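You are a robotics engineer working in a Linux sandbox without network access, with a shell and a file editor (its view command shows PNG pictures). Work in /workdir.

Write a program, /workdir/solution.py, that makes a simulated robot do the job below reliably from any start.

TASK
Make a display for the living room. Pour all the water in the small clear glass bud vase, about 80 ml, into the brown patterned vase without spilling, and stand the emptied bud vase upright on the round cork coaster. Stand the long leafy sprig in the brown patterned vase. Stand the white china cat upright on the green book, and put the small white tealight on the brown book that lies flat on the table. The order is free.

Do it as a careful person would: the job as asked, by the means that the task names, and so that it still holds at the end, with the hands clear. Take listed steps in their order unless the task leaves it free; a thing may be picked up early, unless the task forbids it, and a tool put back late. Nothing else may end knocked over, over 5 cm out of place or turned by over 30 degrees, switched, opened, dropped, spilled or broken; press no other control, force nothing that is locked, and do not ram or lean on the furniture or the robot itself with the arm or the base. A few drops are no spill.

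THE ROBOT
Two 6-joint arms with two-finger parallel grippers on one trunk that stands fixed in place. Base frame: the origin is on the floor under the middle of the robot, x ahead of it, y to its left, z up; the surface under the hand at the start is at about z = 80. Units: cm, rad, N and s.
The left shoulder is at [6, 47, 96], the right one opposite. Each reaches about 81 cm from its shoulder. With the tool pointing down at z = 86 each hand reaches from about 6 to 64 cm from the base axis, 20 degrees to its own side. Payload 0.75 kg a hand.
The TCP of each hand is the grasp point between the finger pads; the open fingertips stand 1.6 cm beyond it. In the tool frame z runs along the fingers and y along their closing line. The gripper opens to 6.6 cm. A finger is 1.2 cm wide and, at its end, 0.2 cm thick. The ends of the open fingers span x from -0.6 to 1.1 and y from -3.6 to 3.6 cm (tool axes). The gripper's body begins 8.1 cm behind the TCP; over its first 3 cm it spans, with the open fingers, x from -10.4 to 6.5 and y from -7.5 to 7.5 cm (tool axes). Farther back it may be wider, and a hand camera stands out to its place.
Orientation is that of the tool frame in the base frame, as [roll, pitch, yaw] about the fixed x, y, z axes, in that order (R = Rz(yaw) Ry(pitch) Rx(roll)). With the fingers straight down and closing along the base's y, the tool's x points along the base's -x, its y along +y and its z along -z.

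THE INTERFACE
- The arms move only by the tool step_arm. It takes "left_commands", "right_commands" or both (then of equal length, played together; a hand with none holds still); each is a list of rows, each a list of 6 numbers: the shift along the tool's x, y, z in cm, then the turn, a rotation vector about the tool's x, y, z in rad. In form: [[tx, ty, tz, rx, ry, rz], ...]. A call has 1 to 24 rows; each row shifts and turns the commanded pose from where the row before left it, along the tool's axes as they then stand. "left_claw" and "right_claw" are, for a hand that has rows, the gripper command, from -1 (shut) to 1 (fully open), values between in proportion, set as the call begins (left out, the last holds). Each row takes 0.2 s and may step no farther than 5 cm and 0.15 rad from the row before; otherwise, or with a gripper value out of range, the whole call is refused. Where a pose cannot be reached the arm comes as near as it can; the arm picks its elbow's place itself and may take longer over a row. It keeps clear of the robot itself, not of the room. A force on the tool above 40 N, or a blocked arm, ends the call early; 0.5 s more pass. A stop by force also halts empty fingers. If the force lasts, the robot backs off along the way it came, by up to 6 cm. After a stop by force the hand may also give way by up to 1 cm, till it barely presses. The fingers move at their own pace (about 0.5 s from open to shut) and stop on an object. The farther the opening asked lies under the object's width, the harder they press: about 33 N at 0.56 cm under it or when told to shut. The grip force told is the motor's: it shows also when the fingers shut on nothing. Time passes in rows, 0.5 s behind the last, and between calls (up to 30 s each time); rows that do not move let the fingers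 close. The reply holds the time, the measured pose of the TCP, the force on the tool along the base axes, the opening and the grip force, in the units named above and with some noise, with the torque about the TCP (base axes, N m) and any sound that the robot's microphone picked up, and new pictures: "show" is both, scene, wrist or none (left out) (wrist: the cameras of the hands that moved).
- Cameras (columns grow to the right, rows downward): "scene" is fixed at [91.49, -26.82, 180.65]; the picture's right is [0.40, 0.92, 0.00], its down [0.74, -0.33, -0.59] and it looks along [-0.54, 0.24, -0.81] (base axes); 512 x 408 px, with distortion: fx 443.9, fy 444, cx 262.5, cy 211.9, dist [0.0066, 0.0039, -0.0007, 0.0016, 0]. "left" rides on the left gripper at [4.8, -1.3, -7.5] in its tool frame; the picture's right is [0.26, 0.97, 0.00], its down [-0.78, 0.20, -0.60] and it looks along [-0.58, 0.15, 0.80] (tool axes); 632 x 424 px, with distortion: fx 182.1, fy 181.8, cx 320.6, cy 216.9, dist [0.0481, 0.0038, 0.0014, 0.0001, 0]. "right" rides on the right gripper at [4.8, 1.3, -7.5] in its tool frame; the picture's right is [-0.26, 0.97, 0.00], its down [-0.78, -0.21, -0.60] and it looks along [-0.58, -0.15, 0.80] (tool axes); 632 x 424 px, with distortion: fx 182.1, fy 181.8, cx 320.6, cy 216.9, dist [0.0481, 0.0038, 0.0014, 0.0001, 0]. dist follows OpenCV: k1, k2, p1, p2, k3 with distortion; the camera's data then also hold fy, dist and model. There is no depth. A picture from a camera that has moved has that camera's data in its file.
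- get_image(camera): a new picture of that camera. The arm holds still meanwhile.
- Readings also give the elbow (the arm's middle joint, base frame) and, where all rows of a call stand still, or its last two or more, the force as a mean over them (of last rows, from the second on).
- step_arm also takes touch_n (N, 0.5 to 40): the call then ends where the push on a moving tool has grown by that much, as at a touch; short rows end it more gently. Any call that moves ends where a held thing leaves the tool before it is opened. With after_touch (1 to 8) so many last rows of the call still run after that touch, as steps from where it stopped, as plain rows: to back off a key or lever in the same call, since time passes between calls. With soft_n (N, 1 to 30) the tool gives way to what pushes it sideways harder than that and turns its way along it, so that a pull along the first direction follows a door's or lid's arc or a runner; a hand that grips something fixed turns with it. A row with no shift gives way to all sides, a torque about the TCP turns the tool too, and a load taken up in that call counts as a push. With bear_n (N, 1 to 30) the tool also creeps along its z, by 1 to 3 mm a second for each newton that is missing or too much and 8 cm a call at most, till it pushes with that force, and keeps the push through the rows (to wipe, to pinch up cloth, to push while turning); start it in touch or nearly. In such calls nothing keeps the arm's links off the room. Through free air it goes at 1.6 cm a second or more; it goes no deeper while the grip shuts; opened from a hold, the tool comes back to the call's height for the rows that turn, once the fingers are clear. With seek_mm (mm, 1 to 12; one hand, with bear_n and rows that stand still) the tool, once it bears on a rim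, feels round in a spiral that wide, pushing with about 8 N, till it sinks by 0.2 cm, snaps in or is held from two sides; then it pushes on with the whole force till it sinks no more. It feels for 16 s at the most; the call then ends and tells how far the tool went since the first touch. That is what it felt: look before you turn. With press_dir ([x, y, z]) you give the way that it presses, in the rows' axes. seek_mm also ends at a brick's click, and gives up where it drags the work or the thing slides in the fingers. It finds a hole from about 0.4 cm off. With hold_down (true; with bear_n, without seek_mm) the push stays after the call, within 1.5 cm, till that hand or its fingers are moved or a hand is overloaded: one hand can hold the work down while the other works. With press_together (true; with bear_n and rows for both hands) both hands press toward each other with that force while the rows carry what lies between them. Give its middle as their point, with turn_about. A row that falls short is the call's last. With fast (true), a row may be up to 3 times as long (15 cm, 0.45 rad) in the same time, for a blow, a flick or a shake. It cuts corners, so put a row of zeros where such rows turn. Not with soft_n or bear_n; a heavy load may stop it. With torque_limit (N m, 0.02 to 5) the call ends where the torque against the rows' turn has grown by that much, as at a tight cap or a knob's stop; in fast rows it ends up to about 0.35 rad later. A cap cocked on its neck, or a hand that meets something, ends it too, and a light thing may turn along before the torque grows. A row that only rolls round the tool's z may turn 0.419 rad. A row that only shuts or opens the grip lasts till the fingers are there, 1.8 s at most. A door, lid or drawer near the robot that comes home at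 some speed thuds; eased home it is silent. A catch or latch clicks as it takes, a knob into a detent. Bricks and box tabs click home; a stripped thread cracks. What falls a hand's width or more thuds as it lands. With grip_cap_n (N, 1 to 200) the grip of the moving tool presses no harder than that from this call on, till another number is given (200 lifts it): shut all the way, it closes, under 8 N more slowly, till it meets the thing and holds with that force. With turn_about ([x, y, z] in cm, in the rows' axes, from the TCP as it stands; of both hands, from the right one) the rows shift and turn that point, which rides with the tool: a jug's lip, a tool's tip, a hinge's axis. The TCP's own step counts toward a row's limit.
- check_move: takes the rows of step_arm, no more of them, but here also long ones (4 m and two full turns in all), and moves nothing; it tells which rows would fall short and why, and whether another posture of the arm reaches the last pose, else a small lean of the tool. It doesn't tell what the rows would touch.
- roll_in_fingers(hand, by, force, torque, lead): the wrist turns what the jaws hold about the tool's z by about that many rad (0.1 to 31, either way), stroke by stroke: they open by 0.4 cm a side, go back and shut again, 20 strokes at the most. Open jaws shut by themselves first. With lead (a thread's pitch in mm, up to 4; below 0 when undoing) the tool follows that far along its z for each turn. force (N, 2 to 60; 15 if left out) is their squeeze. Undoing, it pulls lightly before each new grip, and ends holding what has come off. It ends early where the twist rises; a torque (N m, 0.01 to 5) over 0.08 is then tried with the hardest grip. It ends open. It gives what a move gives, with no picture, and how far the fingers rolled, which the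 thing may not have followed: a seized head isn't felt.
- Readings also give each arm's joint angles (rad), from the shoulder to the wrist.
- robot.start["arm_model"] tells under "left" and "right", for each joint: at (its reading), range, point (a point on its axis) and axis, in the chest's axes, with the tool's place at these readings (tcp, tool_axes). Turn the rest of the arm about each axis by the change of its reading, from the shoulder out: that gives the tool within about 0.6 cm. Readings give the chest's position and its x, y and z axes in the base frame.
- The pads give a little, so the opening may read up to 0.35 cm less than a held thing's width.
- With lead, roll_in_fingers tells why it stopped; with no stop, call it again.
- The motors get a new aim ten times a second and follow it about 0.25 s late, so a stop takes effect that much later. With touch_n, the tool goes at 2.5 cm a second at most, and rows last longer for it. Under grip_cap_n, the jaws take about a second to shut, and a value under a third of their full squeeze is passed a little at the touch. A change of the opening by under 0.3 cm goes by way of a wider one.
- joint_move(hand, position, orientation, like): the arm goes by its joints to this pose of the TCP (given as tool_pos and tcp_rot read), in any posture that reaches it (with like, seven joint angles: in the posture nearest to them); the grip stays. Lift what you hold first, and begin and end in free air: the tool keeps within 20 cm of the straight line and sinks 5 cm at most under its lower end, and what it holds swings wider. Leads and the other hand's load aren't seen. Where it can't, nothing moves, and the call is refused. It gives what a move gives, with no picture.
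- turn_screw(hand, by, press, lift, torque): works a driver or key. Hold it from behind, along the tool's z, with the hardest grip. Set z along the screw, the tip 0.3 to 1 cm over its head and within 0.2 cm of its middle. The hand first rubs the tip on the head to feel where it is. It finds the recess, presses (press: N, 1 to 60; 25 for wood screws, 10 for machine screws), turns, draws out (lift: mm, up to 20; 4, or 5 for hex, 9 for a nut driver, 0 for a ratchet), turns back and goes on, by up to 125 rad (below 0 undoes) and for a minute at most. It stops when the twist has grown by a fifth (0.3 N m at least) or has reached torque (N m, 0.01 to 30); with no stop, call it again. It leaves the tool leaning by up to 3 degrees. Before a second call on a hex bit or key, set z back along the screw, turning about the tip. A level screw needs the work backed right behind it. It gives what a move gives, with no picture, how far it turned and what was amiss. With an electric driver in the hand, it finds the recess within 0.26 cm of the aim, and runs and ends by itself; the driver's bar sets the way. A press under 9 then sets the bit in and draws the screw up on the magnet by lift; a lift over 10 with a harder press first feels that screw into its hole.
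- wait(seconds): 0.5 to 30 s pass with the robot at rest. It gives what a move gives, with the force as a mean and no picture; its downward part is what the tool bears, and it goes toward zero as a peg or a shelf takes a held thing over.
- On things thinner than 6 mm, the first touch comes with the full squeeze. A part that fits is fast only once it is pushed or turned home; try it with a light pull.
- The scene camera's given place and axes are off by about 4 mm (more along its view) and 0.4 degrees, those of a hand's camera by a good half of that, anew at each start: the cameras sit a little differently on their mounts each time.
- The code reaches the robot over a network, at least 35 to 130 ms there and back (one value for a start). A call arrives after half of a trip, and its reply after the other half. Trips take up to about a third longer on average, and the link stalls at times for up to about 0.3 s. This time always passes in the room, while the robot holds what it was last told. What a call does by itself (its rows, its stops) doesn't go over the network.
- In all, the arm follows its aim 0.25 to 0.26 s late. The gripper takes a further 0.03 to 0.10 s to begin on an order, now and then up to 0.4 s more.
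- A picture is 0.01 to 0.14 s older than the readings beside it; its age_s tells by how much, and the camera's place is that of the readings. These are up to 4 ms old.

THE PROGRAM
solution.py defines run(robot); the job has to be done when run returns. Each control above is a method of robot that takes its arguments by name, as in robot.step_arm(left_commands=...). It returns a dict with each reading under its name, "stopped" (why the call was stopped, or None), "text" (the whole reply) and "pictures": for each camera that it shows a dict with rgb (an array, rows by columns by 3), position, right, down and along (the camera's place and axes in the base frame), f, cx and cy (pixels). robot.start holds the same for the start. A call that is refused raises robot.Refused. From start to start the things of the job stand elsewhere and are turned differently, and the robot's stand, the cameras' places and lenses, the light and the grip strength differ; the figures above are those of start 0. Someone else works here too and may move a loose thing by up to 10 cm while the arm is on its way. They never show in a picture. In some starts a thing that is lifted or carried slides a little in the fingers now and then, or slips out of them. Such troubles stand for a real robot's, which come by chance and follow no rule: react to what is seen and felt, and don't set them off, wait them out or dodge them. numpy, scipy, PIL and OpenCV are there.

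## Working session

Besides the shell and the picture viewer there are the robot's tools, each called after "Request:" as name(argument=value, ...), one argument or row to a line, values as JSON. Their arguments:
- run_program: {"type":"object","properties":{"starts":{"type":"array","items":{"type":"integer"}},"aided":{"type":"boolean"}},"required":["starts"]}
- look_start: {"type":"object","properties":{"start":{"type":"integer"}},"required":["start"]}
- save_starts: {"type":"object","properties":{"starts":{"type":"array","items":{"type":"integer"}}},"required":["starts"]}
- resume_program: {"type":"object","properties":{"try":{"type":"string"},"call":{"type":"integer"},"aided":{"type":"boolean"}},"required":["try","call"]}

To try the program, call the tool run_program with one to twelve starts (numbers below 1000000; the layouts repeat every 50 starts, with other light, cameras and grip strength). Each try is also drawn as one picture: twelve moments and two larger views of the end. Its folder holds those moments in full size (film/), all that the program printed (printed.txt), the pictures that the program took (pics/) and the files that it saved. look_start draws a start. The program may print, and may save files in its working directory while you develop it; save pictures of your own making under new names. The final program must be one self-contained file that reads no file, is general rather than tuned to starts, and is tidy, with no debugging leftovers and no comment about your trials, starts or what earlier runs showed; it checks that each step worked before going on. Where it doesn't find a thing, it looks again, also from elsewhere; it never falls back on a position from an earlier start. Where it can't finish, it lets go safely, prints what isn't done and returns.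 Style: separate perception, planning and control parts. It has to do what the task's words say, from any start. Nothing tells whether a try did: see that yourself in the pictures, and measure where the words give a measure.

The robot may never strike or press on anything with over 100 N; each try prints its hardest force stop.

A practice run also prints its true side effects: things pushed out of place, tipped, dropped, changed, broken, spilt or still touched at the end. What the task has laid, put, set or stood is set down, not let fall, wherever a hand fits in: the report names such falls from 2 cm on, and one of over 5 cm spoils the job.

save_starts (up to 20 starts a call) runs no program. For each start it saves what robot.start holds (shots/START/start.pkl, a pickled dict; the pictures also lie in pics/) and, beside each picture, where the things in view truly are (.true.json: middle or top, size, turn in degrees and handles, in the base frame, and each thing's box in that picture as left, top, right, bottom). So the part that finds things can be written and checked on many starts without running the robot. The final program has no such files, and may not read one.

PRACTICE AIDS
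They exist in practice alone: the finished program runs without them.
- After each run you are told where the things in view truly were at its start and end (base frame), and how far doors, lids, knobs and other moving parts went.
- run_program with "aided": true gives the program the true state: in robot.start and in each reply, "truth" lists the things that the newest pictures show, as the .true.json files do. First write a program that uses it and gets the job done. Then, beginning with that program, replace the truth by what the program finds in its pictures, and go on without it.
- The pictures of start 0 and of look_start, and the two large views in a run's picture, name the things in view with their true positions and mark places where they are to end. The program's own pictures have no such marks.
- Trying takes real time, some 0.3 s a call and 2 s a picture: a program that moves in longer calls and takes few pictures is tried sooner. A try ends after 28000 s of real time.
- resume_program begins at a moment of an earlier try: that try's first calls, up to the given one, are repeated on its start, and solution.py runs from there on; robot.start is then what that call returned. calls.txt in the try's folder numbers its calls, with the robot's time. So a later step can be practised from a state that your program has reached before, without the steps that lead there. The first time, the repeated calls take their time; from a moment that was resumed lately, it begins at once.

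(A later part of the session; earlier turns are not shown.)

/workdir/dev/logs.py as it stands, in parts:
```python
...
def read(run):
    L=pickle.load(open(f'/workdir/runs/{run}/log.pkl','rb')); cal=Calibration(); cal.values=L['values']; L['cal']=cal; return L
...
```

Request:
run_program(
  starts=[0,2,3,5,7,10,13,19,24,28,32,36],
  aided=true,
)

```text
start 0: the program ran to its end; ended at 421 s after 215 calls; force stops 0; side effects: none; picture: runs/012_start0/film.png
truly, at the start (base frame, cm): bud vase middle [50.2, -13.7, 87.5], turned -172.0 degrees; brown patterned vase middle [41.2, 0.6, 89.5], turned 103.0 degrees; coaster middle [34.8, -19.6, 80.3], turned -23.0 degrees; bay sprig middle [60.1, -1.0, 80.5], turned 0.0 degrees; white china cat middle [28.9, 18.7, 85.1], turned 89.0 degrees; book middle [33.5, 35.2, 81.2], turned -180.0 degrees; tealight middle [38.2, 15.1, 80.8], turned -89.0 degrees; book middle [33.5, -36.8, 81.2], turned -180.0 degrees
truly, at the end (base frame, cm): bud vase middle [34.9, -19.4, 88.1], turned -162.0 degrees; brown patterned vase middle [41.2, 0.6, 89.5], turned 103.0 degrees; coaster middle [34.8, -19.6, 80.3], turned -23.0 degrees; bay sprig middle [40.1, -1.1, 98.5], turned 135.0 degrees; white china cat middle [33.7, 34.9, 87.5], turned 162.0 degrees; book middle [33.5, 35.2, 81.2], turned -177.0 degrees; tealight middle [33.6, -36.9, 83.2], turned 22.0 degrees; book middle [33.6, -36.7, 81.2], turned -180.0 degrees
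truly, parts that move: water mister trigger turns from 0 (shut) to 20 (open) degrees: -0 at the start, -0 to -0 on the way, -0 at the end; third table drawer slides from 0 (shut) to 340 (open) mm: 0 at the start, 0 to 0 on the way, 0 at the end; radio tuning knob turns from 0 (shut) to 270 (open) degrees: 0 at the start, 0 to 0 on the way, 0 at the end; radio volume knob turns from 0 (shut) to 270 (open) degrees: 0 at the start, 0 to 0 on the way, 0 at the end; second table drawer slides from 0 (shut) to 340 (open) mm: 0 at the start, 0 to 0 on the way, 0 at the end; right table drawer slides from 0 (shut) to 340 (open) mm: 0 at the start, 0 to 0 on the way, 0 at the end

start 2: the program ran to its end; ended at 486 s after 278 calls; force stops 0; side effects: none; picture: runs/012_start2/film.png
truly, at the start (base frame, cm): bud vase middle [46.9, -32.4, 87.5], turned -106.0 degrees; brown patterned vase middle [49.3, -14.3, 89.5], turned -101.0 degrees; coaster middle [34.3, -15.3, 80.3], turned 100.0 degrees; bay sprig middle [60.1, -11.0, 80.5], turned 0.0 degrees; white china cat middle [40.6, 8.3, 85.1], turned -130.0 degrees; book middle [33.5, 25.3, 81.2], turned -180.0 degrees; tealight middle [37.2, -2.7, 80.8], turned -174.0 degrees; book middle [33.5, -46.7, 81.2], turned -180.0 degrees
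truly, at the end (base frame, cm): bud vase middle [34.6, -15.5, 88.1], turned -72.0 degrees; brown patterned vase middle [49.3, -14.3, 89.5], turned -101.0 degrees; coaster middle [34.3, -15.3, 80.3], turned 100.0 degrees; bay sprig middle [50.9, -14.9, 98.2], turned 153.0 degrees; white china cat middle [33.8, 25.3, 87.5], turned -40.0 degrees; book middle [33.5, 25.2, 81.2], turned -179.0 degrees; tealight middle [33.6, -47.0, 83.2], turned 136.0 degrees; book middle [33.7, -47.4, 81.2], turned 180.0 degrees
truly, parts that move: water mister trigger turns from 0 (shut) to 20 (open) degrees: -0 at the start, -0 to -0 on the way, -0 at the end; third table drawer slides from 0 (shut) to 340 (open) mm: 0 at the start, 0 to 0 on the way, 0 at the end; radio tuning knob turns from 0 (shut) to 270 (open) degrees: 0 at the start, 0 to 0 on the way, 0 at the end; radio volume knob turns from 0 (shut) to 270 (open) degrees: 0 at the start, 0 to 0 on the way, 0 at the end; second table drawer slides from 0 (shut) to 340 (open) mm: 0 at the start, 0 to 0 on the way, 0 at the end

start 3: the program ran to its end; ended at 563 s after 341 calls; force stops 0; side effects: none; picture: runs/012_start3/film.png
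truly, at the start (base frame, cm): bud vase middle [50.2, -24.4, 87.5], turned 139.0 degrees; brown patterned vase middle [48.4, -3.2, 89.5], turned 38.0 degrees; coaster middle [32.5, -22.0, 80.3], turned -60.0 degrees; bay sprig middle [60.1, -11.0, 80.5], turned 0.0 degrees; white china cat middle [32.0, 9.9, 85.1], turned -1.0 degrees; book middle [33.5, 25.3, 81.2], turned -180.0 degrees; tealight middle [37.1, 1.1, 80.8], turned -101.0 degrees; book middle [33.5, -46.7, 81.2], turned -180.0 degrees
truly, at the end (base frame, cm): bud vase middle [32.7, -21.8, 88.1], turned 152.0 degrees; brown patterned vase middle [48.4, -3.2, 89.5], turned 38.0 degrees; coaster middle [32.5, -22.0, 80.3], turned -60.0 degrees; bay sprig middle [49.7, -4.3, 98.2], turned 144.0 degrees; white china cat middle [33.6, 25.3, 87.5], turned -39.0 degrees; book middle [33.5, 25.2, 81.2], turned -179.0 degrees; tealight middle [33.7, -46.7, 83.2], turned 60.0 degrees; book middle [33.5, -46.7, 81.2], turned 180.0 degrees
truly, parts that move: water mister trigger turns from 0 (shut) to 20 (open) degrees: -0 at the start, -0 to -0 on the way, -0 at the end; third table drawer slides from 0 (shut) to 340 (open) mm: 0 at the start, 0 to 0 on the way, 0 at the end; radio tuning knob turns from 0 (shut) to 270 (open) degrees: 0 at the start, 0 to 0 on the way, 0 at the end; radio volume knob turns from 0 (shut) to 270 (open) degrees: 0 at the start, 0 to 0 on the way, 0 at the end; second table drawer slides from 0 (shut) to 340 (open) mm: 0 at the start, 0 to 0 on the way, 0 at the end

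start 5: the program ran to its end; ended at 776 s after 483 calls; force stops 1, the hardest at 40 N; side effects: none; picture: runs/012_start5/film.png
truly, at the start (base frame, cm): bud vase middle [55.4, -23.1, 87.5], turned 35.0 degrees; brown patterned vase middle [49.2, -4.1, 89.5], turned 57.0 degrees; coaster middle [39.4, -23.0, 80.3], turned 167.0 degrees; bay sprig middle [65.1, -6.0, 80.5], turned 0.0 degrees; white china cat middle [36.2, 9.0, 85.1], turned 29.0 degrees; book middle [38.5, 30.2, 81.2], turned -180.0 degrees; tealight middle [38.2, -5.9, 80.8], turned 43.0 degrees; book middle [38.5, -41.8, 81.2], turned -180.0 degrees
truly, at the end (base frame, cm): bud vase middle [39.3, -23.3, 88.1], turned 44.0 degrees; brown patterned vase middle [49.2, -4.1, 89.5], turned 57.0 degrees; coaster middle [39.4, -23.0, 80.3], turned 167.0 degrees; bay sprig middle [67.0, -6.0, 80.5], turned -2.0 degrees; white china cat middle [38.8, 30.5, 87.5], turned -30.0 degrees; book middle [38.5, 30.2, 81.2], turned 179.0 degrees; tealight middle [38.9, -41.6, 83.2], turned -136.0 degrees; book middle [38.6, -41.8, 81.2], turned 180.0 degrees
truly, parts that move: water mister trigger turns from 0 (shut) to 20 (open) degrees: -0 at the start, -0 to -0 on the way, -0 at the end; third table drawer slides from 0 (shut) to 340 (open) mm: 0 at the start, 0 to 0 on the way, 0 at the end; radio tuning knob turns from 0 (shut) to 270 (open) degrees: 0 at the start, 0 to 0 on the way, 0 at the end; radio volume knob turns from 0 (shut) to 270 (open) degrees: 0 at the start, 0 to 0 on the way, 0 at the end; second table drawer slides from 0 (shut) to 340 (open) mm: 0 at the start, 0 to 0 on the way, 0 at the end
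Trouble: no grasp on the sprig is within reach.
Trouble: no grasp on the sprig is within reach.
Trouble: the left arm was stopped: stopped in row 1 (left hand): the force on the tool passed its limit at 40 N (the readings are from after the stop); the commanded pose is now the measured one.
Trouble: no grasp on the sprig is within reach.
Not done: stand the sprig in the vase.

start 7: the program ran to its end; ended at 537 s after 323 calls; force stops 0; side effects: none; picture: runs/012_start7/film.png
truly, at the start (base frame, cm): bud vase middle [49.7, -19.9, 87.5], turned -136.0 degrees; brown patterned vase middle [48.0, -6.2, 89.5], turned -87.0 degrees; coaster middle [33.6, -16.8, 80.3], turned -141.0 degrees; bay sprig middle [60.1, -6.0, 80.5], turned 0.0 degrees; white china cat middle [36.0, 8.4, 85.1], turned -171.0 degrees; book middle [33.5, 30.3, 81.2], turned -180.0 degrees; tealight middle [38.7, 1.2, 80.8], turned -100.0 degrees; book middle [33.5, -41.7, 81.2], turned -180.0 degrees
truly, at the end (base frame, cm): bud vase middle [34.0, -17.0, 88.1], turned -116.0 degrees; brown patterned vase middle [48.0, -6.2, 89.5], turned -88.0 degrees; coaster middle [33.6, -16.8, 80.3], turned -141.0 degrees; bay sprig middle [49.4, -7.4, 98.2], turned -158.0 degrees; white china cat middle [33.4, 29.9, 87.5], turned 149.0 degrees; book middle [33.5, 30.2, 81.2], turned -178.0 degrees; tealight middle [33.6, -41.2, 83.2], turned 81.0 degrees; book middle [33.5, -41.2, 81.2], turned -180.0 degrees
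truly, parts that move: water mister trigger turns from 0 (shut) to 20 (open) degrees: -0 at the start, -0 to -0 on the way, -0 at the end; third table drawer slides from 0 (shut) to 340 (open) mm: 0 at the start, 0 to 0 on the way, 0 at the end; radio tuning knob turns from 0 (shut) to 270 (open) degrees: 0 at the start, 0 to 0 on the way, 0 at the end; radio volume knob turns from 0 (shut) to 270 (open) degrees: 0 at the start, 0 to 0 on the way, 0 at the end; second table drawer slides from 0 (shut) to 340 (open) mm: 0 at the start, 0 to 0 on the way, 0 at the end

start 10: the program ran to its end; ended at 555 s after 347 calls; force stops 2, the hardest at 40 N; side effects: none; picture: runs/012_start10/film.png
truly, at the start (base frame, cm): bud vase middle [46.4, -28.8, 87.5], turned 166.0 degrees; brown patterned vase middle [47.9, -8.0, 89.5], turned -17.0 degrees; coaster middle [33.5, -25.4, 80.3], turned -118.0 degrees; bay sprig middle [60.1, -6.0, 80.5], turned 0.0 degrees; white china cat middle [48.4, 5.6, 85.1], turned 21.0 degrees; book middle [33.5, 30.3, 81.2], turned -180.0 degrees; tealight middle [28.9, 0.1, 80.8], turned 12.0 degrees; book middle [33.5, -41.7, 81.2], turned -180.0 degrees
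truly, at the end (base frame, cm): bud vase middle [33.8, -25.4, 88.1], turned 156.0 degrees; brown patterned vase middle [47.9, -8.0, 89.5], turned -17.0 degrees; coaster middle [33.5, -25.4, 80.3], turned -118.0 degrees; bay sprig middle [47.9, -6.0, 98.4], turned 150.0 degrees; white china cat middle [33.7, 30.0, 87.5], turned 59.0 degrees; book middle [33.5, 30.3, 81.2], turned -180.0 degrees; tealight middle [33.8, -42.2, 83.2], turned -37.0 degrees; book middle [33.7, -42.2, 81.2], turned 180.0 degrees
truly, parts that move: water mister trigger turns from 0 (shut) to 20 (open) degrees: -0 at the start, -0 to -0 on the way, -0 at the end; third table drawer slides from 0 (shut) to 340 (open) mm: 0 at the start, 0 to 0 on the way, 0 at the end; radio tuning knob turns from 0 (shut) to 270 (open) degrees: 0 at the start, 0 to 0 on the way, 0 at the end; radio volume knob turns from 0 (shut) to 270 (open) degrees: 0 at the start, 0 to 0 on the way, 0 at the end
Trouble: the pictures of the cat and the green book do not settle.
Trouble: the right arm was stopped: out of reach.
Trouble: the left arm was stopped: stopped in row 4 (left hand): the force on the tool passed its limit at 40 N (the readings are from after the stop); the commanded pose is now the measured one.
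Trouble: the left arm was stopped: stopped in row 2 (left hand): the force on the tool passed its limit at 40 N (the readings are from after the stop); the commanded pose is now the measured one.

start 13: the program ran to its end; ended at 621 s after 350 calls; force stops 1, the hardest at 40 N; side effects: none; picture: runs/012_start13/film.png
truly, at the start (base frame, cm): bud vase middle [51.1, -30.0, 87.5], turned -80.0 degrees; brown patterned vase middle [48.0, -2.0, 89.5], turned -90.0 degrees; coaster middle [33.6, -6.3, 80.3], turned -165.0 degrees; bay sprig middle [60.1, -6.0, 80.5], turned 0.0 degrees; white china cat middle [41.4, 10.7, 85.1], turned -128.0 degrees; book middle [33.5, 30.2, 81.2], turned -180.0 degrees; tealight middle [30.5, 8.6, 80.8], turned -178.0 degrees; book middle [33.5, -41.8, 81.2], turned -180.0 degrees
truly, at the end (base frame, cm): bud vase middle [33.5, -7.0, 88.1], turned -40.0 degrees; brown patterned vase middle [48.0, -2.0, 89.5], turned -90.0 degrees; coaster middle [33.6, -6.3, 80.3], turned -165.0 degrees; bay sprig middle [46.3, -2.4, 98.2], turned 4.0 degrees; white china cat middle [33.4, 30.2, 87.5], turned -30.0 degrees; book middle [33.5, 30.2, 81.2], turned -178.0 degrees; tealight middle [33.7, -41.9, 83.2], turned 154.0 degrees; book middle [33.5, -41.8, 81.2], turned -180.0 degrees
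truly, parts that move: water mister trigger turns from 0 (shut) to 20 (open) degrees: -0 at the start, -0 to -0 on the way, -0 at the end; third table drawer slides from 0 (shut) to 340 (open) mm: 0 at the start, 0 to 0 on the way, 0 at the end; radio tuning knob turns from 0 (shut) to 270 (open) degrees: 0 at the start, 0 to 0 on the way, 0 at the end; radio volume knob turns from 0 (shut) to 270 (open) degrees: 0 at the start, 0 to 0 on the way, 0 at the end; second table drawer slides from 0 (shut) to 340 (open) mm: 0 at the start, 0 to 0 on the way, 0 at the end; right table drawer slides from 0 (shut) to 340 (open) mm: 0 at the start, 0 to 0 on the way, 0 at the end
Trouble: the sprig has slipped out of the fingers.
Trouble: the left arm was stopped: stopped in row 4 (right hand): the force on the tool passed its limit at 40 N (the readings are from after the stop); the commanded pose is now the measured one.
Trouble: the right arm was stopped: stopped in row 10 (right hand): the held thing left the tool; the commanded pose is now the measured one.

start 19: the program ran to its end; ended at 504 s after 286 calls; force stops 0; side effects: none; picture: runs/012_start19/film.png
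truly, at the start (base frame, cm): bud vase middle [48.0, -24.3, 87.5], turned -72.0 degrees; brown patterned vase middle [48.0, -8.8, 89.5], turned 166.0 degrees; coaster middle [32.4, -7.8, 80.3], turned 18.0 degrees; bay sprig middle [60.1, -6.0, 80.5], turned 0.0 degrees; white china cat middle [43.7, 10.6, 85.1], turned 121.0 degrees; book middle [33.5, 30.3, 81.2], turned -180.0 degrees; tealight middle [34.2, 12.0, 80.8], turned -59.0 degrees; book middle [33.5, -41.7, 81.2], turned -180.0 degrees
truly, at the end (base frame, cm): bud vase middle [32.1, -7.7, 88.1], turned -45.0 degrees; brown patterned vase middle [48.0, -8.8, 89.5], turned 166.0 degrees; coaster middle [32.4, -7.8, 80.3], turned 18.0 degrees; bay sprig middle [46.4, -7.5, 98.4], turned 157.0 degrees; white china cat middle [33.8, 29.0, 87.5], turned 150.0 degrees; book middle [33.5, 30.3, 81.2], turned -170.0 degrees; tealight middle [33.4, -42.1, 83.2], turned 121.0 degrees; book middle [33.6, -41.8, 81.2], turned -180.0 degrees
truly, parts that move: water mister trigger turns from 0 (shut) to 20 (open) degrees: -0 at the start, -0 to -0 on the way, -0 at the end; third table drawer slides from 0 (shut) to 340 (open) mm: 0 at the start, 0 to 0 on the way, 0 at the end; radio tuning knob turns from 0 (shut) to 270 (open) degrees: 0 at the start, 0 to 0 on the way, 0 at the end; radio volume knob turns from 0 (shut) to 270 (open) degrees: 0 at the start, 0 to 0 on the way, 0 at the end; second table drawer slides from 0 (shut) to 340 (open) mm: 0 at the start, 0 to 0 on the way, 0 at the end; right table drawer slides from 0 (shut) to 340 (open) mm: 0 at the start, 0 to 0 on the way, 0 at the end
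Trouble: the left arm was stopped: stopped in row 17 (left hand): the held thing left the tool; the commanded pose is now the measured one.
Trouble: the right hand cannot go on with the bud vase as it holds it.
Trouble: the right arm was stopped: out of reach.

start 24: the program ran to its end; ended at 429 s after 233 calls; force stops 0; side effects: none; picture: runs/012_start24/film.png
truly, at the start (base frame, cm): bud vase middle [46.5, -24.5, 87.5], turned 43.0 degrees; brown patterned vase middle [48.3, -10.3, 89.5], turned -114.0 degrees; coaster middle [30.6, -24.2, 80.3], turned 91.0 degrees; bay sprig middle [60.1, -11.0, 80.5], turned 0.0 degrees; white china cat middle [34.2, 4.8, 85.1], turned 105.0 degrees; book middle [33.5, 25.3, 81.2], turned -180.0 degrees; tealight middle [34.6, -12.5, 80.8], turned 89.0 degrees; book middle [33.5, -46.7, 81.2], turned -180.0 degrees
truly, at the end (base frame, cm): bud vase middle [30.5, -24.2, 88.1], turned 20.0 degrees; brown patterned vase middle [48.3, -10.3, 89.5], turned -114.0 degrees; coaster middle [30.7, -24.2, 80.3], turned 91.0 degrees; bay sprig middle [49.5, -8.8, 98.1], turned 76.0 degrees; white china cat middle [33.5, 25.1, 87.5], turned 142.0 degrees; book middle [33.5, 25.2, 81.2], turned -180.0 degrees; tealight middle [33.4, -46.9, 83.2], turned 39.0 degrees; book middle [33.5, -46.9, 81.2], turned 180.0 degrees
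truly, parts that move: water mister trigger turns from 0 (shut) to 20 (open) degrees: -0 at the start, -0 to -0 on the way, -0 at the end; third table drawer slides from 0 (shut) to 340 (open) mm: 0 at the start, 0 to 0 on the way, 0 at the end; radio tuning knob turns from 0 (shut) to 270 (open) degrees: 0 at the start, 0 to 0 on the way, 0 at the end; radio volume knob turns from 0 (shut) to 270 (open) degrees: 0 at the start, 0 to 0 on the way, 0 at the end; second table drawer slides from 0 (shut) to 340 (open) mm: 0 at the start, 0 to 0 on the way, 0 at the end

start 28: the program ran to its end; ended at 419 s after 228 calls; force stops 0; side effects: none; picture: runs/012_start28/film.png
truly, at the start (base frame, cm): bud vase middle [50.8, -6.8, 87.5], turned -101.0 degrees; brown patterned vase middle [48.8, 10.5, 89.5], turned -79.0 degrees; coaster middle [37.5, -17.2, 80.3], turned 171.0 degrees; bay sprig middle [60.1, -1.0, 80.5], turned 0.0 degrees; white china cat middle [35.3, 10.5, 85.1], turned -149.0 degrees; book middle [33.5, 35.3, 81.2], turned -180.0 degrees; tealight middle [37.0, -2.6, 80.8], turned -7.0 degrees; book middle [33.5, -36.7, 81.2], turned -180.0 degrees
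truly, at the end (base frame, cm): bud vase middle [37.3, -17.6, 88.1], turned -121.0 degrees; brown patterned vase middle [48.8, 10.5, 89.5], turned -79.0 degrees; coaster middle [37.5, -17.2, 80.3], turned 171.0 degrees; bay sprig middle [47.4, 9.1, 98.5], turned 102.0 degrees; white china cat middle [33.9, 34.8, 87.5], turned 160.0 degrees; book middle [33.5, 35.2, 81.2], turned -177.0 degrees; tealight middle [33.6, -37.0, 83.2], turned -37.0 degrees; book middle [33.8, -37.1, 81.2], turned 180.0 degrees
truly, parts that move: water mister trigger turns from 0 (shut) to 20 (open) degrees: -0 at the start, -0 to -0 on the way, -0 at the end; third table drawer slides from 0 (shut) to 340 (open) mm: 0 at the start, 0 to 0 on the way, 0 at the end; radio tuning knob turns from 0 (shut) to 270 (open) degrees: 0 at the start, 0 to 0 on the way, 0 at the end; radio volume knob turns from 0 (shut) to 270 (open) degrees: 0 at the start, 0 to 0 on the way, 0 at the end; second table drawer slides from 0 (shut) to 340 (open) mm: 0 at the start, 0 to 0 on the way, 0 at the end

start 32: the program ran to its end; ended at 496 s after 274 calls; force stops 0; side effects: none; picture: runs/012_start32/film.png
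truly, at the start (base frame, cm): bud vase middle [48.5, -22.0, 87.5], turned -179.0 degrees; brown patterned vase middle [46.5, 0.3, 89.5], turned 1.0 degrees; coaster middle [33.6, -7.7, 80.3], turned -18.0 degrees; bay sprig middle [60.1, -1.0, 80.5], turned 0.0 degrees; white china cat middle [34.7, 19.2, 85.1], turned 136.0 degrees; book middle [33.5, 35.2, 81.2], turned -180.0 degrees; tealight middle [29.1, 4.0, 80.8], turned 24.0 degrees; book middle [33.5, -36.8, 81.2], turned -180.0 degrees
truly, at the end (base frame, cm): bud vase middle [33.7, -7.8, 88.1], turned -160.0 degrees; brown patterned vase middle [46.5, 0.3, 89.5], turned 1.0 degrees; coaster middle [33.6, -7.7, 80.3], turned -18.0 degrees; bay sprig middle [45.8, -1.5, 98.1], turned 178.0 degrees; white china cat middle [33.6, 34.7, 87.5], turned 159.0 degrees; book middle [33.5, 35.2, 81.2], turned -176.0 degrees; tealight middle [33.8, -36.9, 83.2], turned -27.0 degrees; book middle [33.6, -37.1, 81.2], turned 180.0 degrees
truly, parts that move: water mister trigger turns from 0 (shut) to 20 (open) degrees: -0 at the start, -0 to -0 on the way, -0 at the end; third table drawer slides from 0 (shut) to 340 (open) mm: 0 at the start, 0 to 0 on the way, 0 at the end; radio tuning knob turns from 0 (shut) to 270 (open) degrees: 0 at the start, 0 to 0 on the way, 0 at the end; radio volume knob turns from 0 (shut) to 270 (open) degrees: 0 at the start, 0 to 0 on the way, 0 at the end; second table drawer slides from 0 (shut) to 340 (open) mm: 0 at the start, 0 to 0 on the way, 0 at the end
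Trouble: no grasp on the sprig is within reach.
Trouble: the left arm was stopped: stopped in row 4 (left hand): the held thing left the tool; the commanded pose is now the measured one.

start 36: the program ran to its end; ended at 378 s after 207 calls; force stops 0; side effects: none; picture: runs/012_start36/film.png
truly, at the start (base frame, cm): bud vase middle [54.4, -29.7, 87.5], turned -125.0 degrees; brown patterned vase middle [53.3, -12.2, 89.5], turned 10.0 degrees; coaster middle [37.9, -29.9, 80.3], turned 139.0 degrees; bay sprig middle [65.1, -11.0, 80.5], turned 0.0 degrees; white china cat middle [51.1, 8.3, 85.1], turned -11.0 degrees; book middle [38.5, 25.3, 81.2], turned -180.0 degrees; tealight middle [37.9, 3.8, 80.8], turned 69.0 degrees; book middle [38.5, -46.7, 81.2], turned -180.0 degrees
truly, at the end (base frame, cm): bud vase middle [37.8, -30.2, 88.1], turned -104.0 degrees; brown patterned vase middle [53.3, -12.2, 89.5], turned 9.0 degrees; coaster middle [37.9, -29.9, 80.3], turned 139.0 degrees; bay sprig middle [66.0, -11.0, 80.5], turned -4.0 degrees; white china cat middle [38.8, 25.6, 87.5], turned 109.0 degrees; book middle [38.5, 25.2, 81.2], turned 175.0 degrees; tealight middle [38.6, -46.9, 83.2], turned 7.0 degrees; book middle [38.5, -46.7, 81.2], turned -180.0 degrees
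truly, parts that move: water mister trigger turns from 0 (shut) to 20 (open) degrees: -0 at the start, -0 to -0 on the way, -0 at the end; third table drawer slides from 0 (shut) to 340 (open) mm: 0 at the start, 0 to 0 on the way, 0 at the end; radio tuning knob turns from 0 (shut) to 270 (open) degrees: 0 at the start, 0 to 0 on the way, 0 at the end; radio volume knob turns from 0 (shut) to 270 (open) degrees: 0 at the start, 0 to 0 on the way, 0 at the end; second table drawer slides from 0 (shut) to 340 (open) mm: 0 at the start, 0 to 0 on the way, 0 at the end; right table drawer slides from 0 (shut) to 340 (open) mm: 0 at the start, 0 to 0 on the way, 0 at the end
Trouble: no grasp on the sprig is within reach.
Trouble: no grasp on the sprig is within reach.
Trouble: no grasp on the sprig is within reach.
Trouble: no grasp on the sprig is within reach.
Not done: stand the sprig in the vase.
```

```bash
cd /workdir; ls -la --time-style=full-iso runs/012_start*/trace.txt | awk '{print $7,$9}'; cat > dev/tr.py <<'EOF'
import sys,re
# compact trace: only focus things and oddities
def compact(run,lo=0,hi=10**6):
    lines=open(f'/workdir/runs/{run}/trace.txt').read().split('\n'); out=[]; i=0
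    while i<len(lines):
        l=lines[i]; i+=1; m=re.match(r'\[(\d+) ',l)
        if not m: out.append(l[:200]) if l.strip() else None; continue
        n=int(m.group(1))
        if ' obs#' in l:
            det=lines[i].strip().split(' | '); i+=1; foc=[f[:5] for f in re.findall(r"'([a-z ]+)'",l)]
            keep=[d for d in det if d.startswith(('HELD','SEARCH')) or d[:5].strip() in [f.strip() for f in foc]]
            l=re.sub(r"[()']| missing $",'',l)+' :: '+' | '.join(re.sub(r' +',' ',k) for k in keep)
        if any(k in l for k in ('>> take','>> line_up','>> let_go','>> lift','>> set_down','>> survey')) or (' search ' in l and n<60): continue
        if lo<=n<=hi: out.append(l[:300])
    return out
if __name__=='__main__':
    print('\n'.join(compact(sys.argv[1],*map(int,sys.argv[2:]))))
EOF
python3 dev/tr.py 012_start5 150 | head -70; echo; python3 dev/tr.py 012_start36 140
```

```text
20:11:26.674039410 runs/012_start0/trace.txt
20:16:34.888958828 runs/012_start10/trace.txt
20:18:53.104959624 runs/012_start13/trace.txt
20:15:03.478644547 runs/012_start19/trace.txt
20:13:42.357648470 runs/012_start2/trace.txt
20:13:24.901379952 runs/012_start24/trace.txt
20:10:52.988091883 runs/012_start28/trace.txt
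20:16:57.176578539 runs/012_start3/trace.txt
20:15:03.548550895 runs/012_start32/trace.txt
20:11:19.726891905 runs/012_start36/trace.txt
20:22:25.124080021 runs/012_start5/trace.txt
20:16:51.367528802 runs/012_start7/trace.txt
[154 292s] obs#13 cat, shift 0.16 :: SEARCH cat 0.27/1.9 at [39.55 30.57 82.4 ]
[156 299s] >> pour
[156 299s] >> pick bud vase pour_and_place bud_grasps
[162 309s] obs#14 bud vase, shift 0.09 missing {cat} :: bud v 0.46/2.9/0.1 | SEARCH cat 0.21/0.6 at [49.3 26.54 82.4 ]
[168 314s] obs#15 bud vase, shift 0.31 missing {cat} :: bud v 0.43/2.7/0.3 | SEARCH cat 0.17/0.6 at [37.88 30.01 82.4 ]
[170 319s] reach_for True opening 1.5 q [ 0.43  0.46  2.06  0.03 -0.66  0.01]
[176 327s] obs#16 bud vase, vase shift 0.46 missing {cat} :: HELD bud v 0.48/1.7/0.5 d=[ 0.26 -0.14 0.31] r=[-0.35 0.3 0. ] | vase 0.63/2.0/0.2 | SEARCH cat 0.16/0.6 at [37.6 29.63 82.4 ]
[176 327s] >> tip right (np.float64(1.121623141460437), np.int64(-1))
[180 331s] obs#17 bud vase, vase shift 0.52 missing {cat} :: HELD bud v 0.46/1.9/0.5 d=[ 0.45 0.22 -0.13] r=[ 1.25 -3.11 0. ] | vase 0.65/1.7/0.0 | SEARCH cat 0.17/0.6 at [37.61 31.73 82.4 ]
[189 354s] obs#18 bud vase, vase shift 0.60 missing {cat} :: HELD bud v 0.43/1.6/0.6 d=[-0.48 -0.32 0.17] r=[-1.85 2.81 0. ] | vase 0.63/1.9/0.0 | SEARCH cat 0.17/0.6 at [37.62 29.66 82.4 ]
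[189 354s] water line 0.31
[190 358s] >> move cat
[193 358s] search cat False SEARCH cat 0.25/1.2 at [39.31 30.75 82.4 ]
[193 358s] no watch right
[193 358s] no watch right
[201 366s] search cat True SEARCH cat 0.31/2.6 at [39.61 30.57 82.4 ]
[201 366s] >> pick cat to_goal cat_grasps
[201 366s] no watch right
[205 370s] obs#21 cat, shift 0.20 :: SEARCH cat 0.21/0.8 at [34.71 28.65 82.4 ]
[210 373s] obs#22 cat, shift 0.12 :: SEARCH cat 0.22/0.8 at [35.79 31.08 82.4 ]
[212 378s] reach_for True opening 3.84 q [-0.44  0.18  1.85 -0.08  1.14  0.02]
[217 381s] obs#23 cat, green book shift 0.34 :: HELD cat 0.27/1.1/0.3 d=[ 0.03 0.26 -0.11] r=[0.6 1.25 0. ] | green 0.50/0.7/0.0
[225 391s] obs#24 cat, shift 0.12 :: SEARCH cat 0.20/0.8 at [33.6 28.83 82.4 ]
[226 394s] >> move bud vase
[230 399s] obs#25 bud vase, coaster shift 0.51 :: HELD bud v 0.41/1.0/0.5 d=[-0.1 0.5 0.01] r=[ 1.91 0.6 -0. ] | coast 0.30/0.5/0.1 | SEARCH coaster 0.30/0.5 at [ 40.26 -22.62 80. ]
[240 410s] obs#26 bud vase, shift 0.22 :: bud v 0.43/2.1/0.2
[244 420s] >> plant
[244 420s] >> pick sprig offer stem_end_grasps
[252 437s] obs#27 sprig, shift 0.08 missing {cat} :: sprig 0.44/0.8/0.1 | SEARCH cat 0.17/0.4 at [36.74 29.47 82.4 ]
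[258 441s] obs#28 sprig, shift 0.13 missing {cat} :: sprig 0.46/0.9/0.1 | SEARCH cat 0.17/0.3 at [36.82 29.49 82.4 ]
[260 446s] reach_for True opening 0.43 q [-0.5   1.11  0.62 -0.22  0.89 -2.  ]
[267 462s] obs#29 sprig, shift 0.69 missing {cat} :: HELD sprig 0.38/1.1/0.7 d=[ 0.1 -0.43 -0.26] r=[ 0.32 -0.32 0. ]
[267 462s] >> pick sprig insertion offered_stem_grasps ('right',)
[267 462s] TROUBLE no grasp on the sprig is within reach @ pick < take < plant
[267 462s] >> recover
[272 473s] obs#30 sprig, shift 0.56 missing {cat} :: HELD sprig 0.48/0.8/0.6 d=[-0.01 -0.02 0.29] r=[0.67 0.35 0. ] | SEARCH cat 0.18/0.6 at [38.56 29.37 82.4 ]
[280 483s] obs#31 sprig, shift 0.14 missing {cat} :: sprig 0.48/0.9/0.1
[281 486s] >> review
[287 497s] obs#32  shift 0.00 missing {cat} :: 
[290 497s] search cat False SEARCH cat 0.27/1.3 at [39.35 30.75 82.4 ]
[303 514s] search cat True SEARCH cat 0.36/4.2 at [39.67 30.57 82.4 ]
[303 514s] >> plant
[303 514s] >> pick sprig offer stem_end_grasps
[310 531s] obs#35 sprig, shift 0.11 missing {cat} :: SEARCH cat 0.17/0.3 at [36.81 29.48 82.4 ] | sprig 0.44/0.9/0.1
[316 535s] obs#36 sprig, shift 0.04 missing {cat} :: SEARCH cat 0.17/0.3 at [36.83 29.49 82.4 ] | sprig 0.45/0.9/0.0
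[318 540s] reach_for True opening 0.43 q [-0.5   1.12  0.62 -0.21  0.89 -2.01]
[325 556s] obs#37 sprig, shift 0.58 missing {cat} :: HELD sprig 0.37/1.1/0.6 d=[ 0.15 -0.43 -0.23] r=[ 0.16 -0.35 0. ]
[325 556s] >> pick sprig insertion offered_stem_grasps ('right',)
[325 556s] TROUBLE no grasp on the sprig is within reach @ pick < take < plant
[325 556s] >> recover
[330 568s] obs#38 sprig, shift 0.43 missing {cat} :: HELD sprig 0.48/0.8/0.4 d=[-0.01 -0.1 -0.02] r=[0.51 0.16 0. ] | SEARCH cat 0.18/0.6 at [38.6 29.36 82.4 ]
[340 580s] obs#39 sprig, shift 0.19 missing {cat} :: SEARCH cat 0.20/0.6 at [38.57 29.37 82.4 ] | sprig 0.47/0.9/0.2
[341 583s] >> review
[347 593s] obs#40  shift 0.00 missing {cat} :: 
[350 593s] search cat False SEARCH cat 0.27/1.3 at [39.35 30.75 82.4 ]
[364 612s] search cat True SEARCH cat 0.36/4.2 at [39.66 30.57 82.4 ]
[364 612s] >> plant
[364 612s] >> pick sprig offer stem_end_grasps
[371 630s] obs#43 sprig, shift 0.22 missing {cat} :: SEARCH cat 0.17/0.4 at [36.7 29.46 82.4 ] | sprig 0.46/1.0/0.2
[377 634s] obs#44 sprig, shift 0.11 missing {cat} :: SEARCH cat 0.16/0.3 at [37.32 29.45 82.4 ] | sprig 0.46/1.0/0.1
[379 638s] reach_for False opening 0.0 q [-0.5   1.09  0.67 -0.21  0.86 -2.02]
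[384 642s] obs#45 sprig, shift 0.65 missing {cat} :: SEARCH cat 0.17/0.4 at [36.78 29.46 82.4 ] | sprig 0.46/1.2/0.6
[389 650s] obs#46 sprig, shift 0.09 missing {cat} :: SEARCH cat 0.12/0.5 at [37.02 29.45 82.4 ] | sprig 0.47/1.1/0.1
[395 654s] obs#47 sprig, shift 0.16 missing {cat} :: SEARCH cat 0.14/0.5 at [37.06 29.5 82.4 ] | sprig 0.45/1.0/0.2
[397 659s] reach_for False opening 0.0 q [-0.55  1.12  0.61 -0.02  0.85  1.  ]
[402 662s] obs#48 sprig, shift 0.98 missing {cat} :: SEARCH cat 0.13/0.3 at [40.13 25.11 82.4 ] | sprig 0.46/1.2/1.0
[407 670s] obs#49 sprig, shift 0.29 missing {cat} :: SEARCH cat 0.17/0.3 at [36.83 29.49 82.4 ] | sprig 0.47/1.1/0.3
[409 674s] STOPPED stopped in row 1 (left hand): the force on the tool passed its limit at 40 N (the readings are from after the stop); the commanded pose is now the measured one
[409 674s] TROUBLE the left arm was stopped: stopped in row 1 (left hand): the force on the tool passed its limit at 40 N (the readings are from after the stop); the commanded pose is now the measured one @ send < settle < reach_for < pick < take < plant
[409 674s] >> recover

[140 283s] obs#11 bud vase, vase shift 0.57 :: HELD bud v 0.46/1.3/0.6 d=[-0.34 -0. 0.46] r=[ 0. 1.25 -0. ] | vase 0.66/1.7/0.0
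[150 306s] obs#12 bud vase, vase shift 0.46 :: HELD bud v 0.40/1.2/0.5 d=[ 0.35 0.23 -0.19] r=[ 1.55 -1.25 -0. ] | vase 0.63/1.8/0.0
[150 306s] water line 0.29
[151 309s] >> move bud vase
[155 314s] obs#13 bud vase, coaster shift 0.74 :: HELD bud v 0.43/0.9/0.6 d=[ 0.11 -0.57 -0.01] r=[-3.76 -0.65 -0. ] | coast 0.31/0.6/0.7 | SEARCH coaster 0.32/0.6 at [ 37.43 -29.07 80. ]
[165 326s] obs#14 bud vase, shift 0.14 :: bud v 0.44/2.0/0.1
[167 333s] >> plant
[167 333s] >> pick sprig offer stem_end_grasps
[174 347s] obs#15 sprig, shift 0.09 :: sprig 0.49/0.7/0.1
[180 351s] obs#16 sprig, shift 0.27 :: sprig 0.51/0.7/0.3
[182 355s] reach_for False opening 0.0 q [-0.56  1.14  0.65 -0.35  0.66 -1.77]
[187 359s] obs#17 sprig, shift 2.22 :: sprig 0.18/0.7/0.3 | SEARCH sprig 0.50/0.9 at [66.99 6.53 80.35]
[188 364s] TROUBLE no grasp on the sprig is within reach @ pick < take < plant
[188 364s] >> recover
[189 366s] >> review
[195 376s] obs#18  shift 0.00 :: 
[195 376s] >> plant
[195 376s] >> pick sprig offer stem_end_grasps
[195 376s] TROUBLE no grasp on the sprig is within reach @ pick < take < plant
[195 376s] >> recover
[195 376s] >> review
[198 376s] obs#19  shift 0.00 :: 
[198 376s] >> plant
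[198 376s] >> pick sprig offer stem_end_grasps
[198 376s] TROUBLE no grasp on the sprig is within reach @ pick < take < plant
[198 376s] >> recover
[198 376s] >> review
[201 376s] obs#20  shift 0.00 :: 
[201 376s] >> plant
[201 376s] >> pick sprig offer stem_end_grasps
[201 376s] TROUBLE no grasp on the sprig is within reach @ pick < take < plant
[201 376s] >> recover
[201 376s] >> review
[204 376s] obs#21  shift 0.00 :: 
[204 376s] >> review
[207 376s] obs#22  shift 0.00 :: 
[207 376s] >> finish
[207 376s] cpu 62
```

```bash
cd /workdir; sed -i "s/keep=\[d for d in det if d.startswith(('HELD','SEARCH')) or d\[:5\].strip() in \[f.strip() for f in foc\]\]/keep=[d for d in det if d.startswith('HELD') or d.replace('SEARCH ','')[:5].split(' ')[0] in [f.split(' ')[0] for f in foc]]/; s/out.append(l\[:300\])/out.append(re.sub(r'\\\\(the readings.*one|; the commanded pose is now the measured one|np.float64|np.int64','',l)[:230])/" dev/tr.py; python3 dev/tr.py 012_start5 54 156; python3 dev/tr.py 012_start10 54
```

```text
[54 133s] calibration True [ 0.6   0.05 -0.59 -2.22 -1.32 -0.11] [-1.46  0.3  -0.78  4.61 -1.77  2.21]
[54 133s] >> move cat
[54 133s] >> pick cat to_goal cat_grasps
[59 170s] obs#0 cat, shift 0.18 :: cat 0.43/1.7/0.2
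[64 173s] obs#1 cat, shift 0.00 :: cat 0.45/1.4/0.0
[66 177s] reach_for True opening 3.82 q [-0.84  0.55  1.36 -0.08  1.26 -1.41]
[71 182s] obs#2 cat, green book shift 0.40 :: HELD cat 0.31/1.3/0.4 d=[-0.27 0.27 -0.07] r=[ 0.65 0.7 -0. ] | green 0.55/1.1/0.2
[81 193s] obs#3 cat, shift 0.06 :: cat 0.26/1.8/0.1 | SEARCH cat 0.26/1.8 at [39.42 30.57 82.4 ]
[83 199s] >> move tealight
[83 199s] >> pick tealight to_goal tealight_grasps
[89 210s] obs#4 tealight, shift 0.06 missing {cat} :: teali 0.63/1.7/0.1 | cat 0.15/0.6/0.4 | SEARCH cat 0.17/0.6 at [50.63 24.02 80. ]
[93 213s] obs#5 tealight, shift 0.06 missing {cat} :: teali 0.53/1.1/0.1 | SEARCH tealigh 0.53/1.1 at [39.03 -5.82 80. ] | cat 0.16/0.6/0.4 | SEARCH cat 0.21/0.6 at [49.3 26.54 82.4 ]
[95 217s] reach_for True opening 3.62 q [ 0.94  0.62  1.51 -0.16  0.83 -2.43]
[101 228s] obs#6 tealight, brown book shift 0.14 missing {cat} :: HELD teali 0.69/0.7/0.1 d=[0.05 0.01 0.13] r=[ 0.9 -2.46 0. ] | brown 0.46/1.0/0.1 | cat 0.16/0.6/0.4 | SEARCH cat 0.21/0.6 at [49.3 26.54 82.4 ]
[111 239s] obs#7 tealight, shift 0.32 missing {cat} :: cat 0.16/0.6/0.4 | SEARCH cat 0.17/0.6 at [37.63 29.62 82.4 ] | teali 0.69/1.4/0.3
[114 247s] >> move cat
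[117 247s] search cat False SEARCH cat 0.27/1.3 at [39.33 30.68 82.4 ]
[130 265s] search cat True SEARCH cat 0.36/4.2 at [39.51 30.49 82.4 ]
[130 265s] >> pick cat to_goal cat_grasps
[135 272s] obs#10 cat, shift 0.18 :: cat 0.26/1.8/0.2 | SEARCH cat 0.26/1.8 at [39.48 30.48 82.4 ]
[139 275s] obs#11 cat, shift 0.11 :: cat 0.27/1.5/0.1 | SEARCH cat 0.27/1.5 at [39.51 30.49 82.4 ]
[141 280s] reach_for True opening 3.85 q [-0.44  0.18  1.85 -0.09  1.14  0.03]
[146 283s] obs#12 cat, green book shift 0.18 :: HELD cat 0.32/1.4/0.2 d=[0. 0.18 0. ] r=[0.65 0. 0. ] | green 0.55/0.9/0.1
[154 292s] obs#13 cat, shift 0.16 :: cat 0.27/1.9/0.2 | SEARCH cat 0.27/1.9 at [39.55 30.57 82.4 ]
[156 299s] >> pour
[156 299s] >> pick bud vase pour_and_place bud_grasps
[54 131s] calibration True [-0.37  0.1  -0.39  1.67  1.34  2.98] [-0.15 -0.15  0.03  0.3   1.3  -0.07]
[54 131s] >> move cat
[54 131s] >> pick cat to_goal cat_grasps
[59 168s] obs#0 cat, shift 0.10 :: cat 0.39/2.0/0.1
[65 171s] obs#1 cat, shift 0.24 :: cat 0.37/1.8/0.2
[67 175s] reach_for True opening 4.35 q [-0.71  0.74  1.06 -0.2   1.02  0.58]
[72 182s] obs#2 cat, green book shift 1.71 :: HELD cat 0.18/1.6/1.7 d=[ 0.97 -1.34 0.14] r=[-7.82 -4.01 0. ] | green 0.57/1.0/0.2
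[76 184s] obs#3 cat, green book shift 0.06 missing {cat} :: HELD cat 0.15/1.6/0.6 d=[-0.18 0.27 -0.39] r=[ 1.8 0.9 -0. ] | green 0.57/1.0/0.1
[80 186s] obs#4 cat, green book shift 0.07 missing {cat} :: HELD cat 0.16/1.7/0.8 d=[-0.5 0.19 -0.42] r=[ 0.9 2.21 -0. ] | green 0.58/1.0/0.1
[84 187s] obs#5 cat, green book shift 0.08 missing {cat} :: HELD cat 0.16/1.7/0.9 d=[-0.46 0.14 -0.55] r=[ 0.3 2.21 -0. ] | green 0.57/1.0/0.1
[88 189s] obs#6 cat, green book shift 0.07 missing {cat} :: HELD cat 0.15/1.6/0.6 d=[-0.37 0.09 -0.39] r=[0.35 1.55 0. ] | green 0.57/1.0/0.1
[92 191s] obs#7 cat, green book shift 0.08 missing {cat} :: HELD cat 0.15/1.6/0.9 d=[-0.46 0.03 -0.56] r=[-1.25 2.76 -0. ] | green 0.57/1.0/0.1
[92 191s] TROUBLE the pictures of the cat and the green book do not settle @ line_up < set_down < move
[92 191s] >> recover
[98 202s] obs#8 cat, shift 2.74 :: HELD cat 0.45/1.8/2.7 d=[-1.18 0.12 -2.04] r=[-2.46 6.27 0. ]
[102 206s] obs#9 cat, shift 0.18 :: HELD cat 0.44/1.8/0.2 d=[-0.04 0.02 0.12] r=[-0.6 0. 0. ]
[112 217s] obs#10 cat, shift 0.16 :: cat 0.42/2.0/0.2
[112 217s] >> review
[118 227s] obs#11  shift 0.00 :: 
[118 227s] >> move cat
[118 227s] >> pick cat to_goal cat_grasps
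[123 234s] obs#12 cat, shift 0.20 :: cat 0.39/2.0/0.2
[129 238s] obs#13 cat, shift 0.06 :: cat 0.38/1.7/0.1
[131 242s] reach_for True opening 4.38 q [-0.76  0.7   1.12 -0.03  0.94  0.09]
[136 250s] obs#14 cat, green book shift 0.58 :: HELD cat 0.24/1.6/0.6 d=[-0.08 0.54 0.06] r=[ 3.11 -1.2 -0. ] | green 0.59/1.0/0.3
[146 261s] obs#15 cat, shift 0.49 :: cat 0.26/1.9/0.5 | SEARCH cat 0.26/1.9 at [33.35 30.22 82.4 ]
[148 268s] >> move tealight
[148 268s] >> pick tealight to_goal tealight_grasps
[154 276s] obs#16 tealight, shift 0.12 :: teali 0.71/2.0/0.1
[158 278s] obs#17 tealight, shift 0.00 :: teali 0.66/1.5/0.0
[160 282s] reach_for True opening 3.62 q [ 1.14  0.77  1.2  -0.03  1.15 -0.05]
[166 293s] obs#18 tealight, brown book shift 0.18 :: HELD teali 0.61/0.7/0.1 d=[-0.07 -0.05 0.09] r=[ 0.15 -0.7 0. ] | brown 0.44/0.9/0.2 | SEARCH brown b 0.44/0.9 at [ 33.26 -41.52 80. ]
[176 304s] obs#19 tealight, shift 0.44 :: teali 0.70/1.5/0.4
[179 310s] >> pour
[179 310s] >> pick bud vase pour_and_place bud_grasps
[185 322s] obs#20 bud vase, shift 0.04 :: bud v 0.47/2.6/0.0
[191 326s] obs#21 bud vase, shift 0.35 :: bud v 0.46/2.5/0.4
[193 330s] reach_for True opening 1.51 q [ 0.43  0.27  2.49 -0.04 -0.94 -0.05]
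[199 338s] obs#22 bud vase, vase shift 0.77 :: HELD bud v 0.39/1.2/0.8 d=[-0.68 -0.25 0.28] r=[-1.25 3.76 0. ] | vase 0.56/2.1/0.1
[199 338s] >> tip right ((0.7618563704143204), (-1))
[205 343s] obs#23 bud vase, vase shift 0.74 :: HELD bud v 0.47/1.4/0.7 d=[0.3 0.64 0.22] r=[ 2.81 -1.55 0. ] | vase 0.69/1.8/0.1
[216 365s] obs#24 bud vase, vase shift 0.44 :: HELD bud v 0.36/1.2/0.4 d=[ 0.2 -0.07 -0.18] r=[ 0.65 -1.96 -0. ] | vase 0.57/2.0/0.1
[216 365s] water line 0.24
[217 368s] >> move bud vase
[221 373s] obs#25 bud vase, coaster shift 0.83 :: HELD bud v 0.33/1.0/0.6 d=[-0.45 -0.38 0.27] r=[-3.06 2.21 -0. ] | coast 0.28/0.6/0.8 | SEARCH coaster 0.29/0.6 at [ 33.02 -24.39 80. ]
[231 385s] obs#26 bud vase, shift 0.41 :: bud v 0.42/2.1/0.4
[233 390s] OUT OF REACH
[233 390s] TROUBLE the right arm was stopped: out of reach @ send < follow < go < park
[233 390s] >> recover
[233 390s] >> review
[238 394s] obs#27  shift 0.00 :: 
[238 394s] >> plant
[238 394s] >> pick sprig offer stem_end_grasps
[245 408s] obs#28 sprig, shift 0.15 :: sprig 0.42/0.7/0.1
[251 412s] obs#29 sprig, shift 0.18 :: sprig 0.46/0.6/0.2
[253 416s] reach_for True opening 0.43 q [-0.61  1.05  0.69 -0.    1.05 -2.16]
[256 423s] STOPPED stopped in row 4 (left hand): the force on the tool passed its limit at 40 N 
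[256 423s] TROUBLE the left arm was stopped: stopped in row 4 (left hand): the force on the tool passed its limit at 40 N  @ send < follow < go < line_up < take < plant
[256 423s] >> recover
[262 428s] obs#30 sprig, shift 0.37 :: HELD sprig 0.49/0.5/0.4 d=[-0.15 -0.03 0.08] r=[ 0.35 0.67 -0. ]
[272 440s] obs#31 sprig, shift 0.38 :: sprig 0.45/0.6/0.4
[273 442s] >> review
[274 444s] STOPPED stopped in row 2 (left hand): the force on the tool passed its limit at 40 N 
[274 444s] TROUBLE the left arm was stopped: stopped in row 2 (left hand): the force on the tool passed its limit at 40 N  @ send < grip < open_hand < park < review < recover
[274 444s] >> recover
[274 444s] >> review
[280 452s] obs#32  shift 0.00 :: 
[280 452s] >> plant
[280 452s] >> pick sprig offer stem_end_grasps
[287 467s] obs#33 sprig, shift 0.23 missing {cat} :: cat 0.16/0.8/0.1 | SEARCH cat 0.17/0.7 at [31.66 30.4 82.4 ] | sprig 0.46/0.7/0.2
[293 471s] obs#34 sprig, shift 0.25 missing {cat} :: cat 0.16/0.8/0.2 | SEARCH cat 0.17/0.7 at [31.14 30.79 82.4 ] | sprig 0.46/0.6/0.2
[295 475s] reach_for True opening 0.42 q [-0.62  0.98  0.85  0.06  0.89 -2.18]
[302 490s] obs#35 sprig, shift 0.42 :: HELD sprig 0.41/0.5/0.4 d=[-0.1 0.16 0.14] r=[-0.35 0.35 -0. ]
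[302 490s] >> pick sprig insertion offered_stem_grasps ('right',)
[307 496s] obs#36 sprig, shift 0.52 :: HELD sprig 0.31/0.6/0.5 d=[-0.11 -0.11 -0.35] r=[-0.51 0.67 -0. ]
[313 499s] obs#37 sprig, shift 0.29 :: HELD sprig 0.34/0.6/0.3 d=[ 0.1 -0.24 0.07] r=[-0.8 -0.32 0. ]
[315 503s] reach_for True opening 0.46 q [ 1.04  0.31  1.35 -0.39  1.15 -0.04]
[326 525s] obs#38 sprig, vase shift 0.62 :: HELD sprig 0.33/1.4/0.6 d=[ 0.1 -0.19 -0.05] r=[ 0.67 -0.32 0. ] | vase 0.67/1.6/0.1
[333 531s] obs#39 sprig, shift 0.12 :: HELD sprig 0.32/1.1/0.1 d=[-0.1 0. 0.05] r=[-0. 0.32 -0. ]
[341 551s] >> review
[345 552s] obs#40  shift 0.00 :: 
[345 552s] leaves 0.51
[346 554s] >> finish
[347 555s] cpu 72
```

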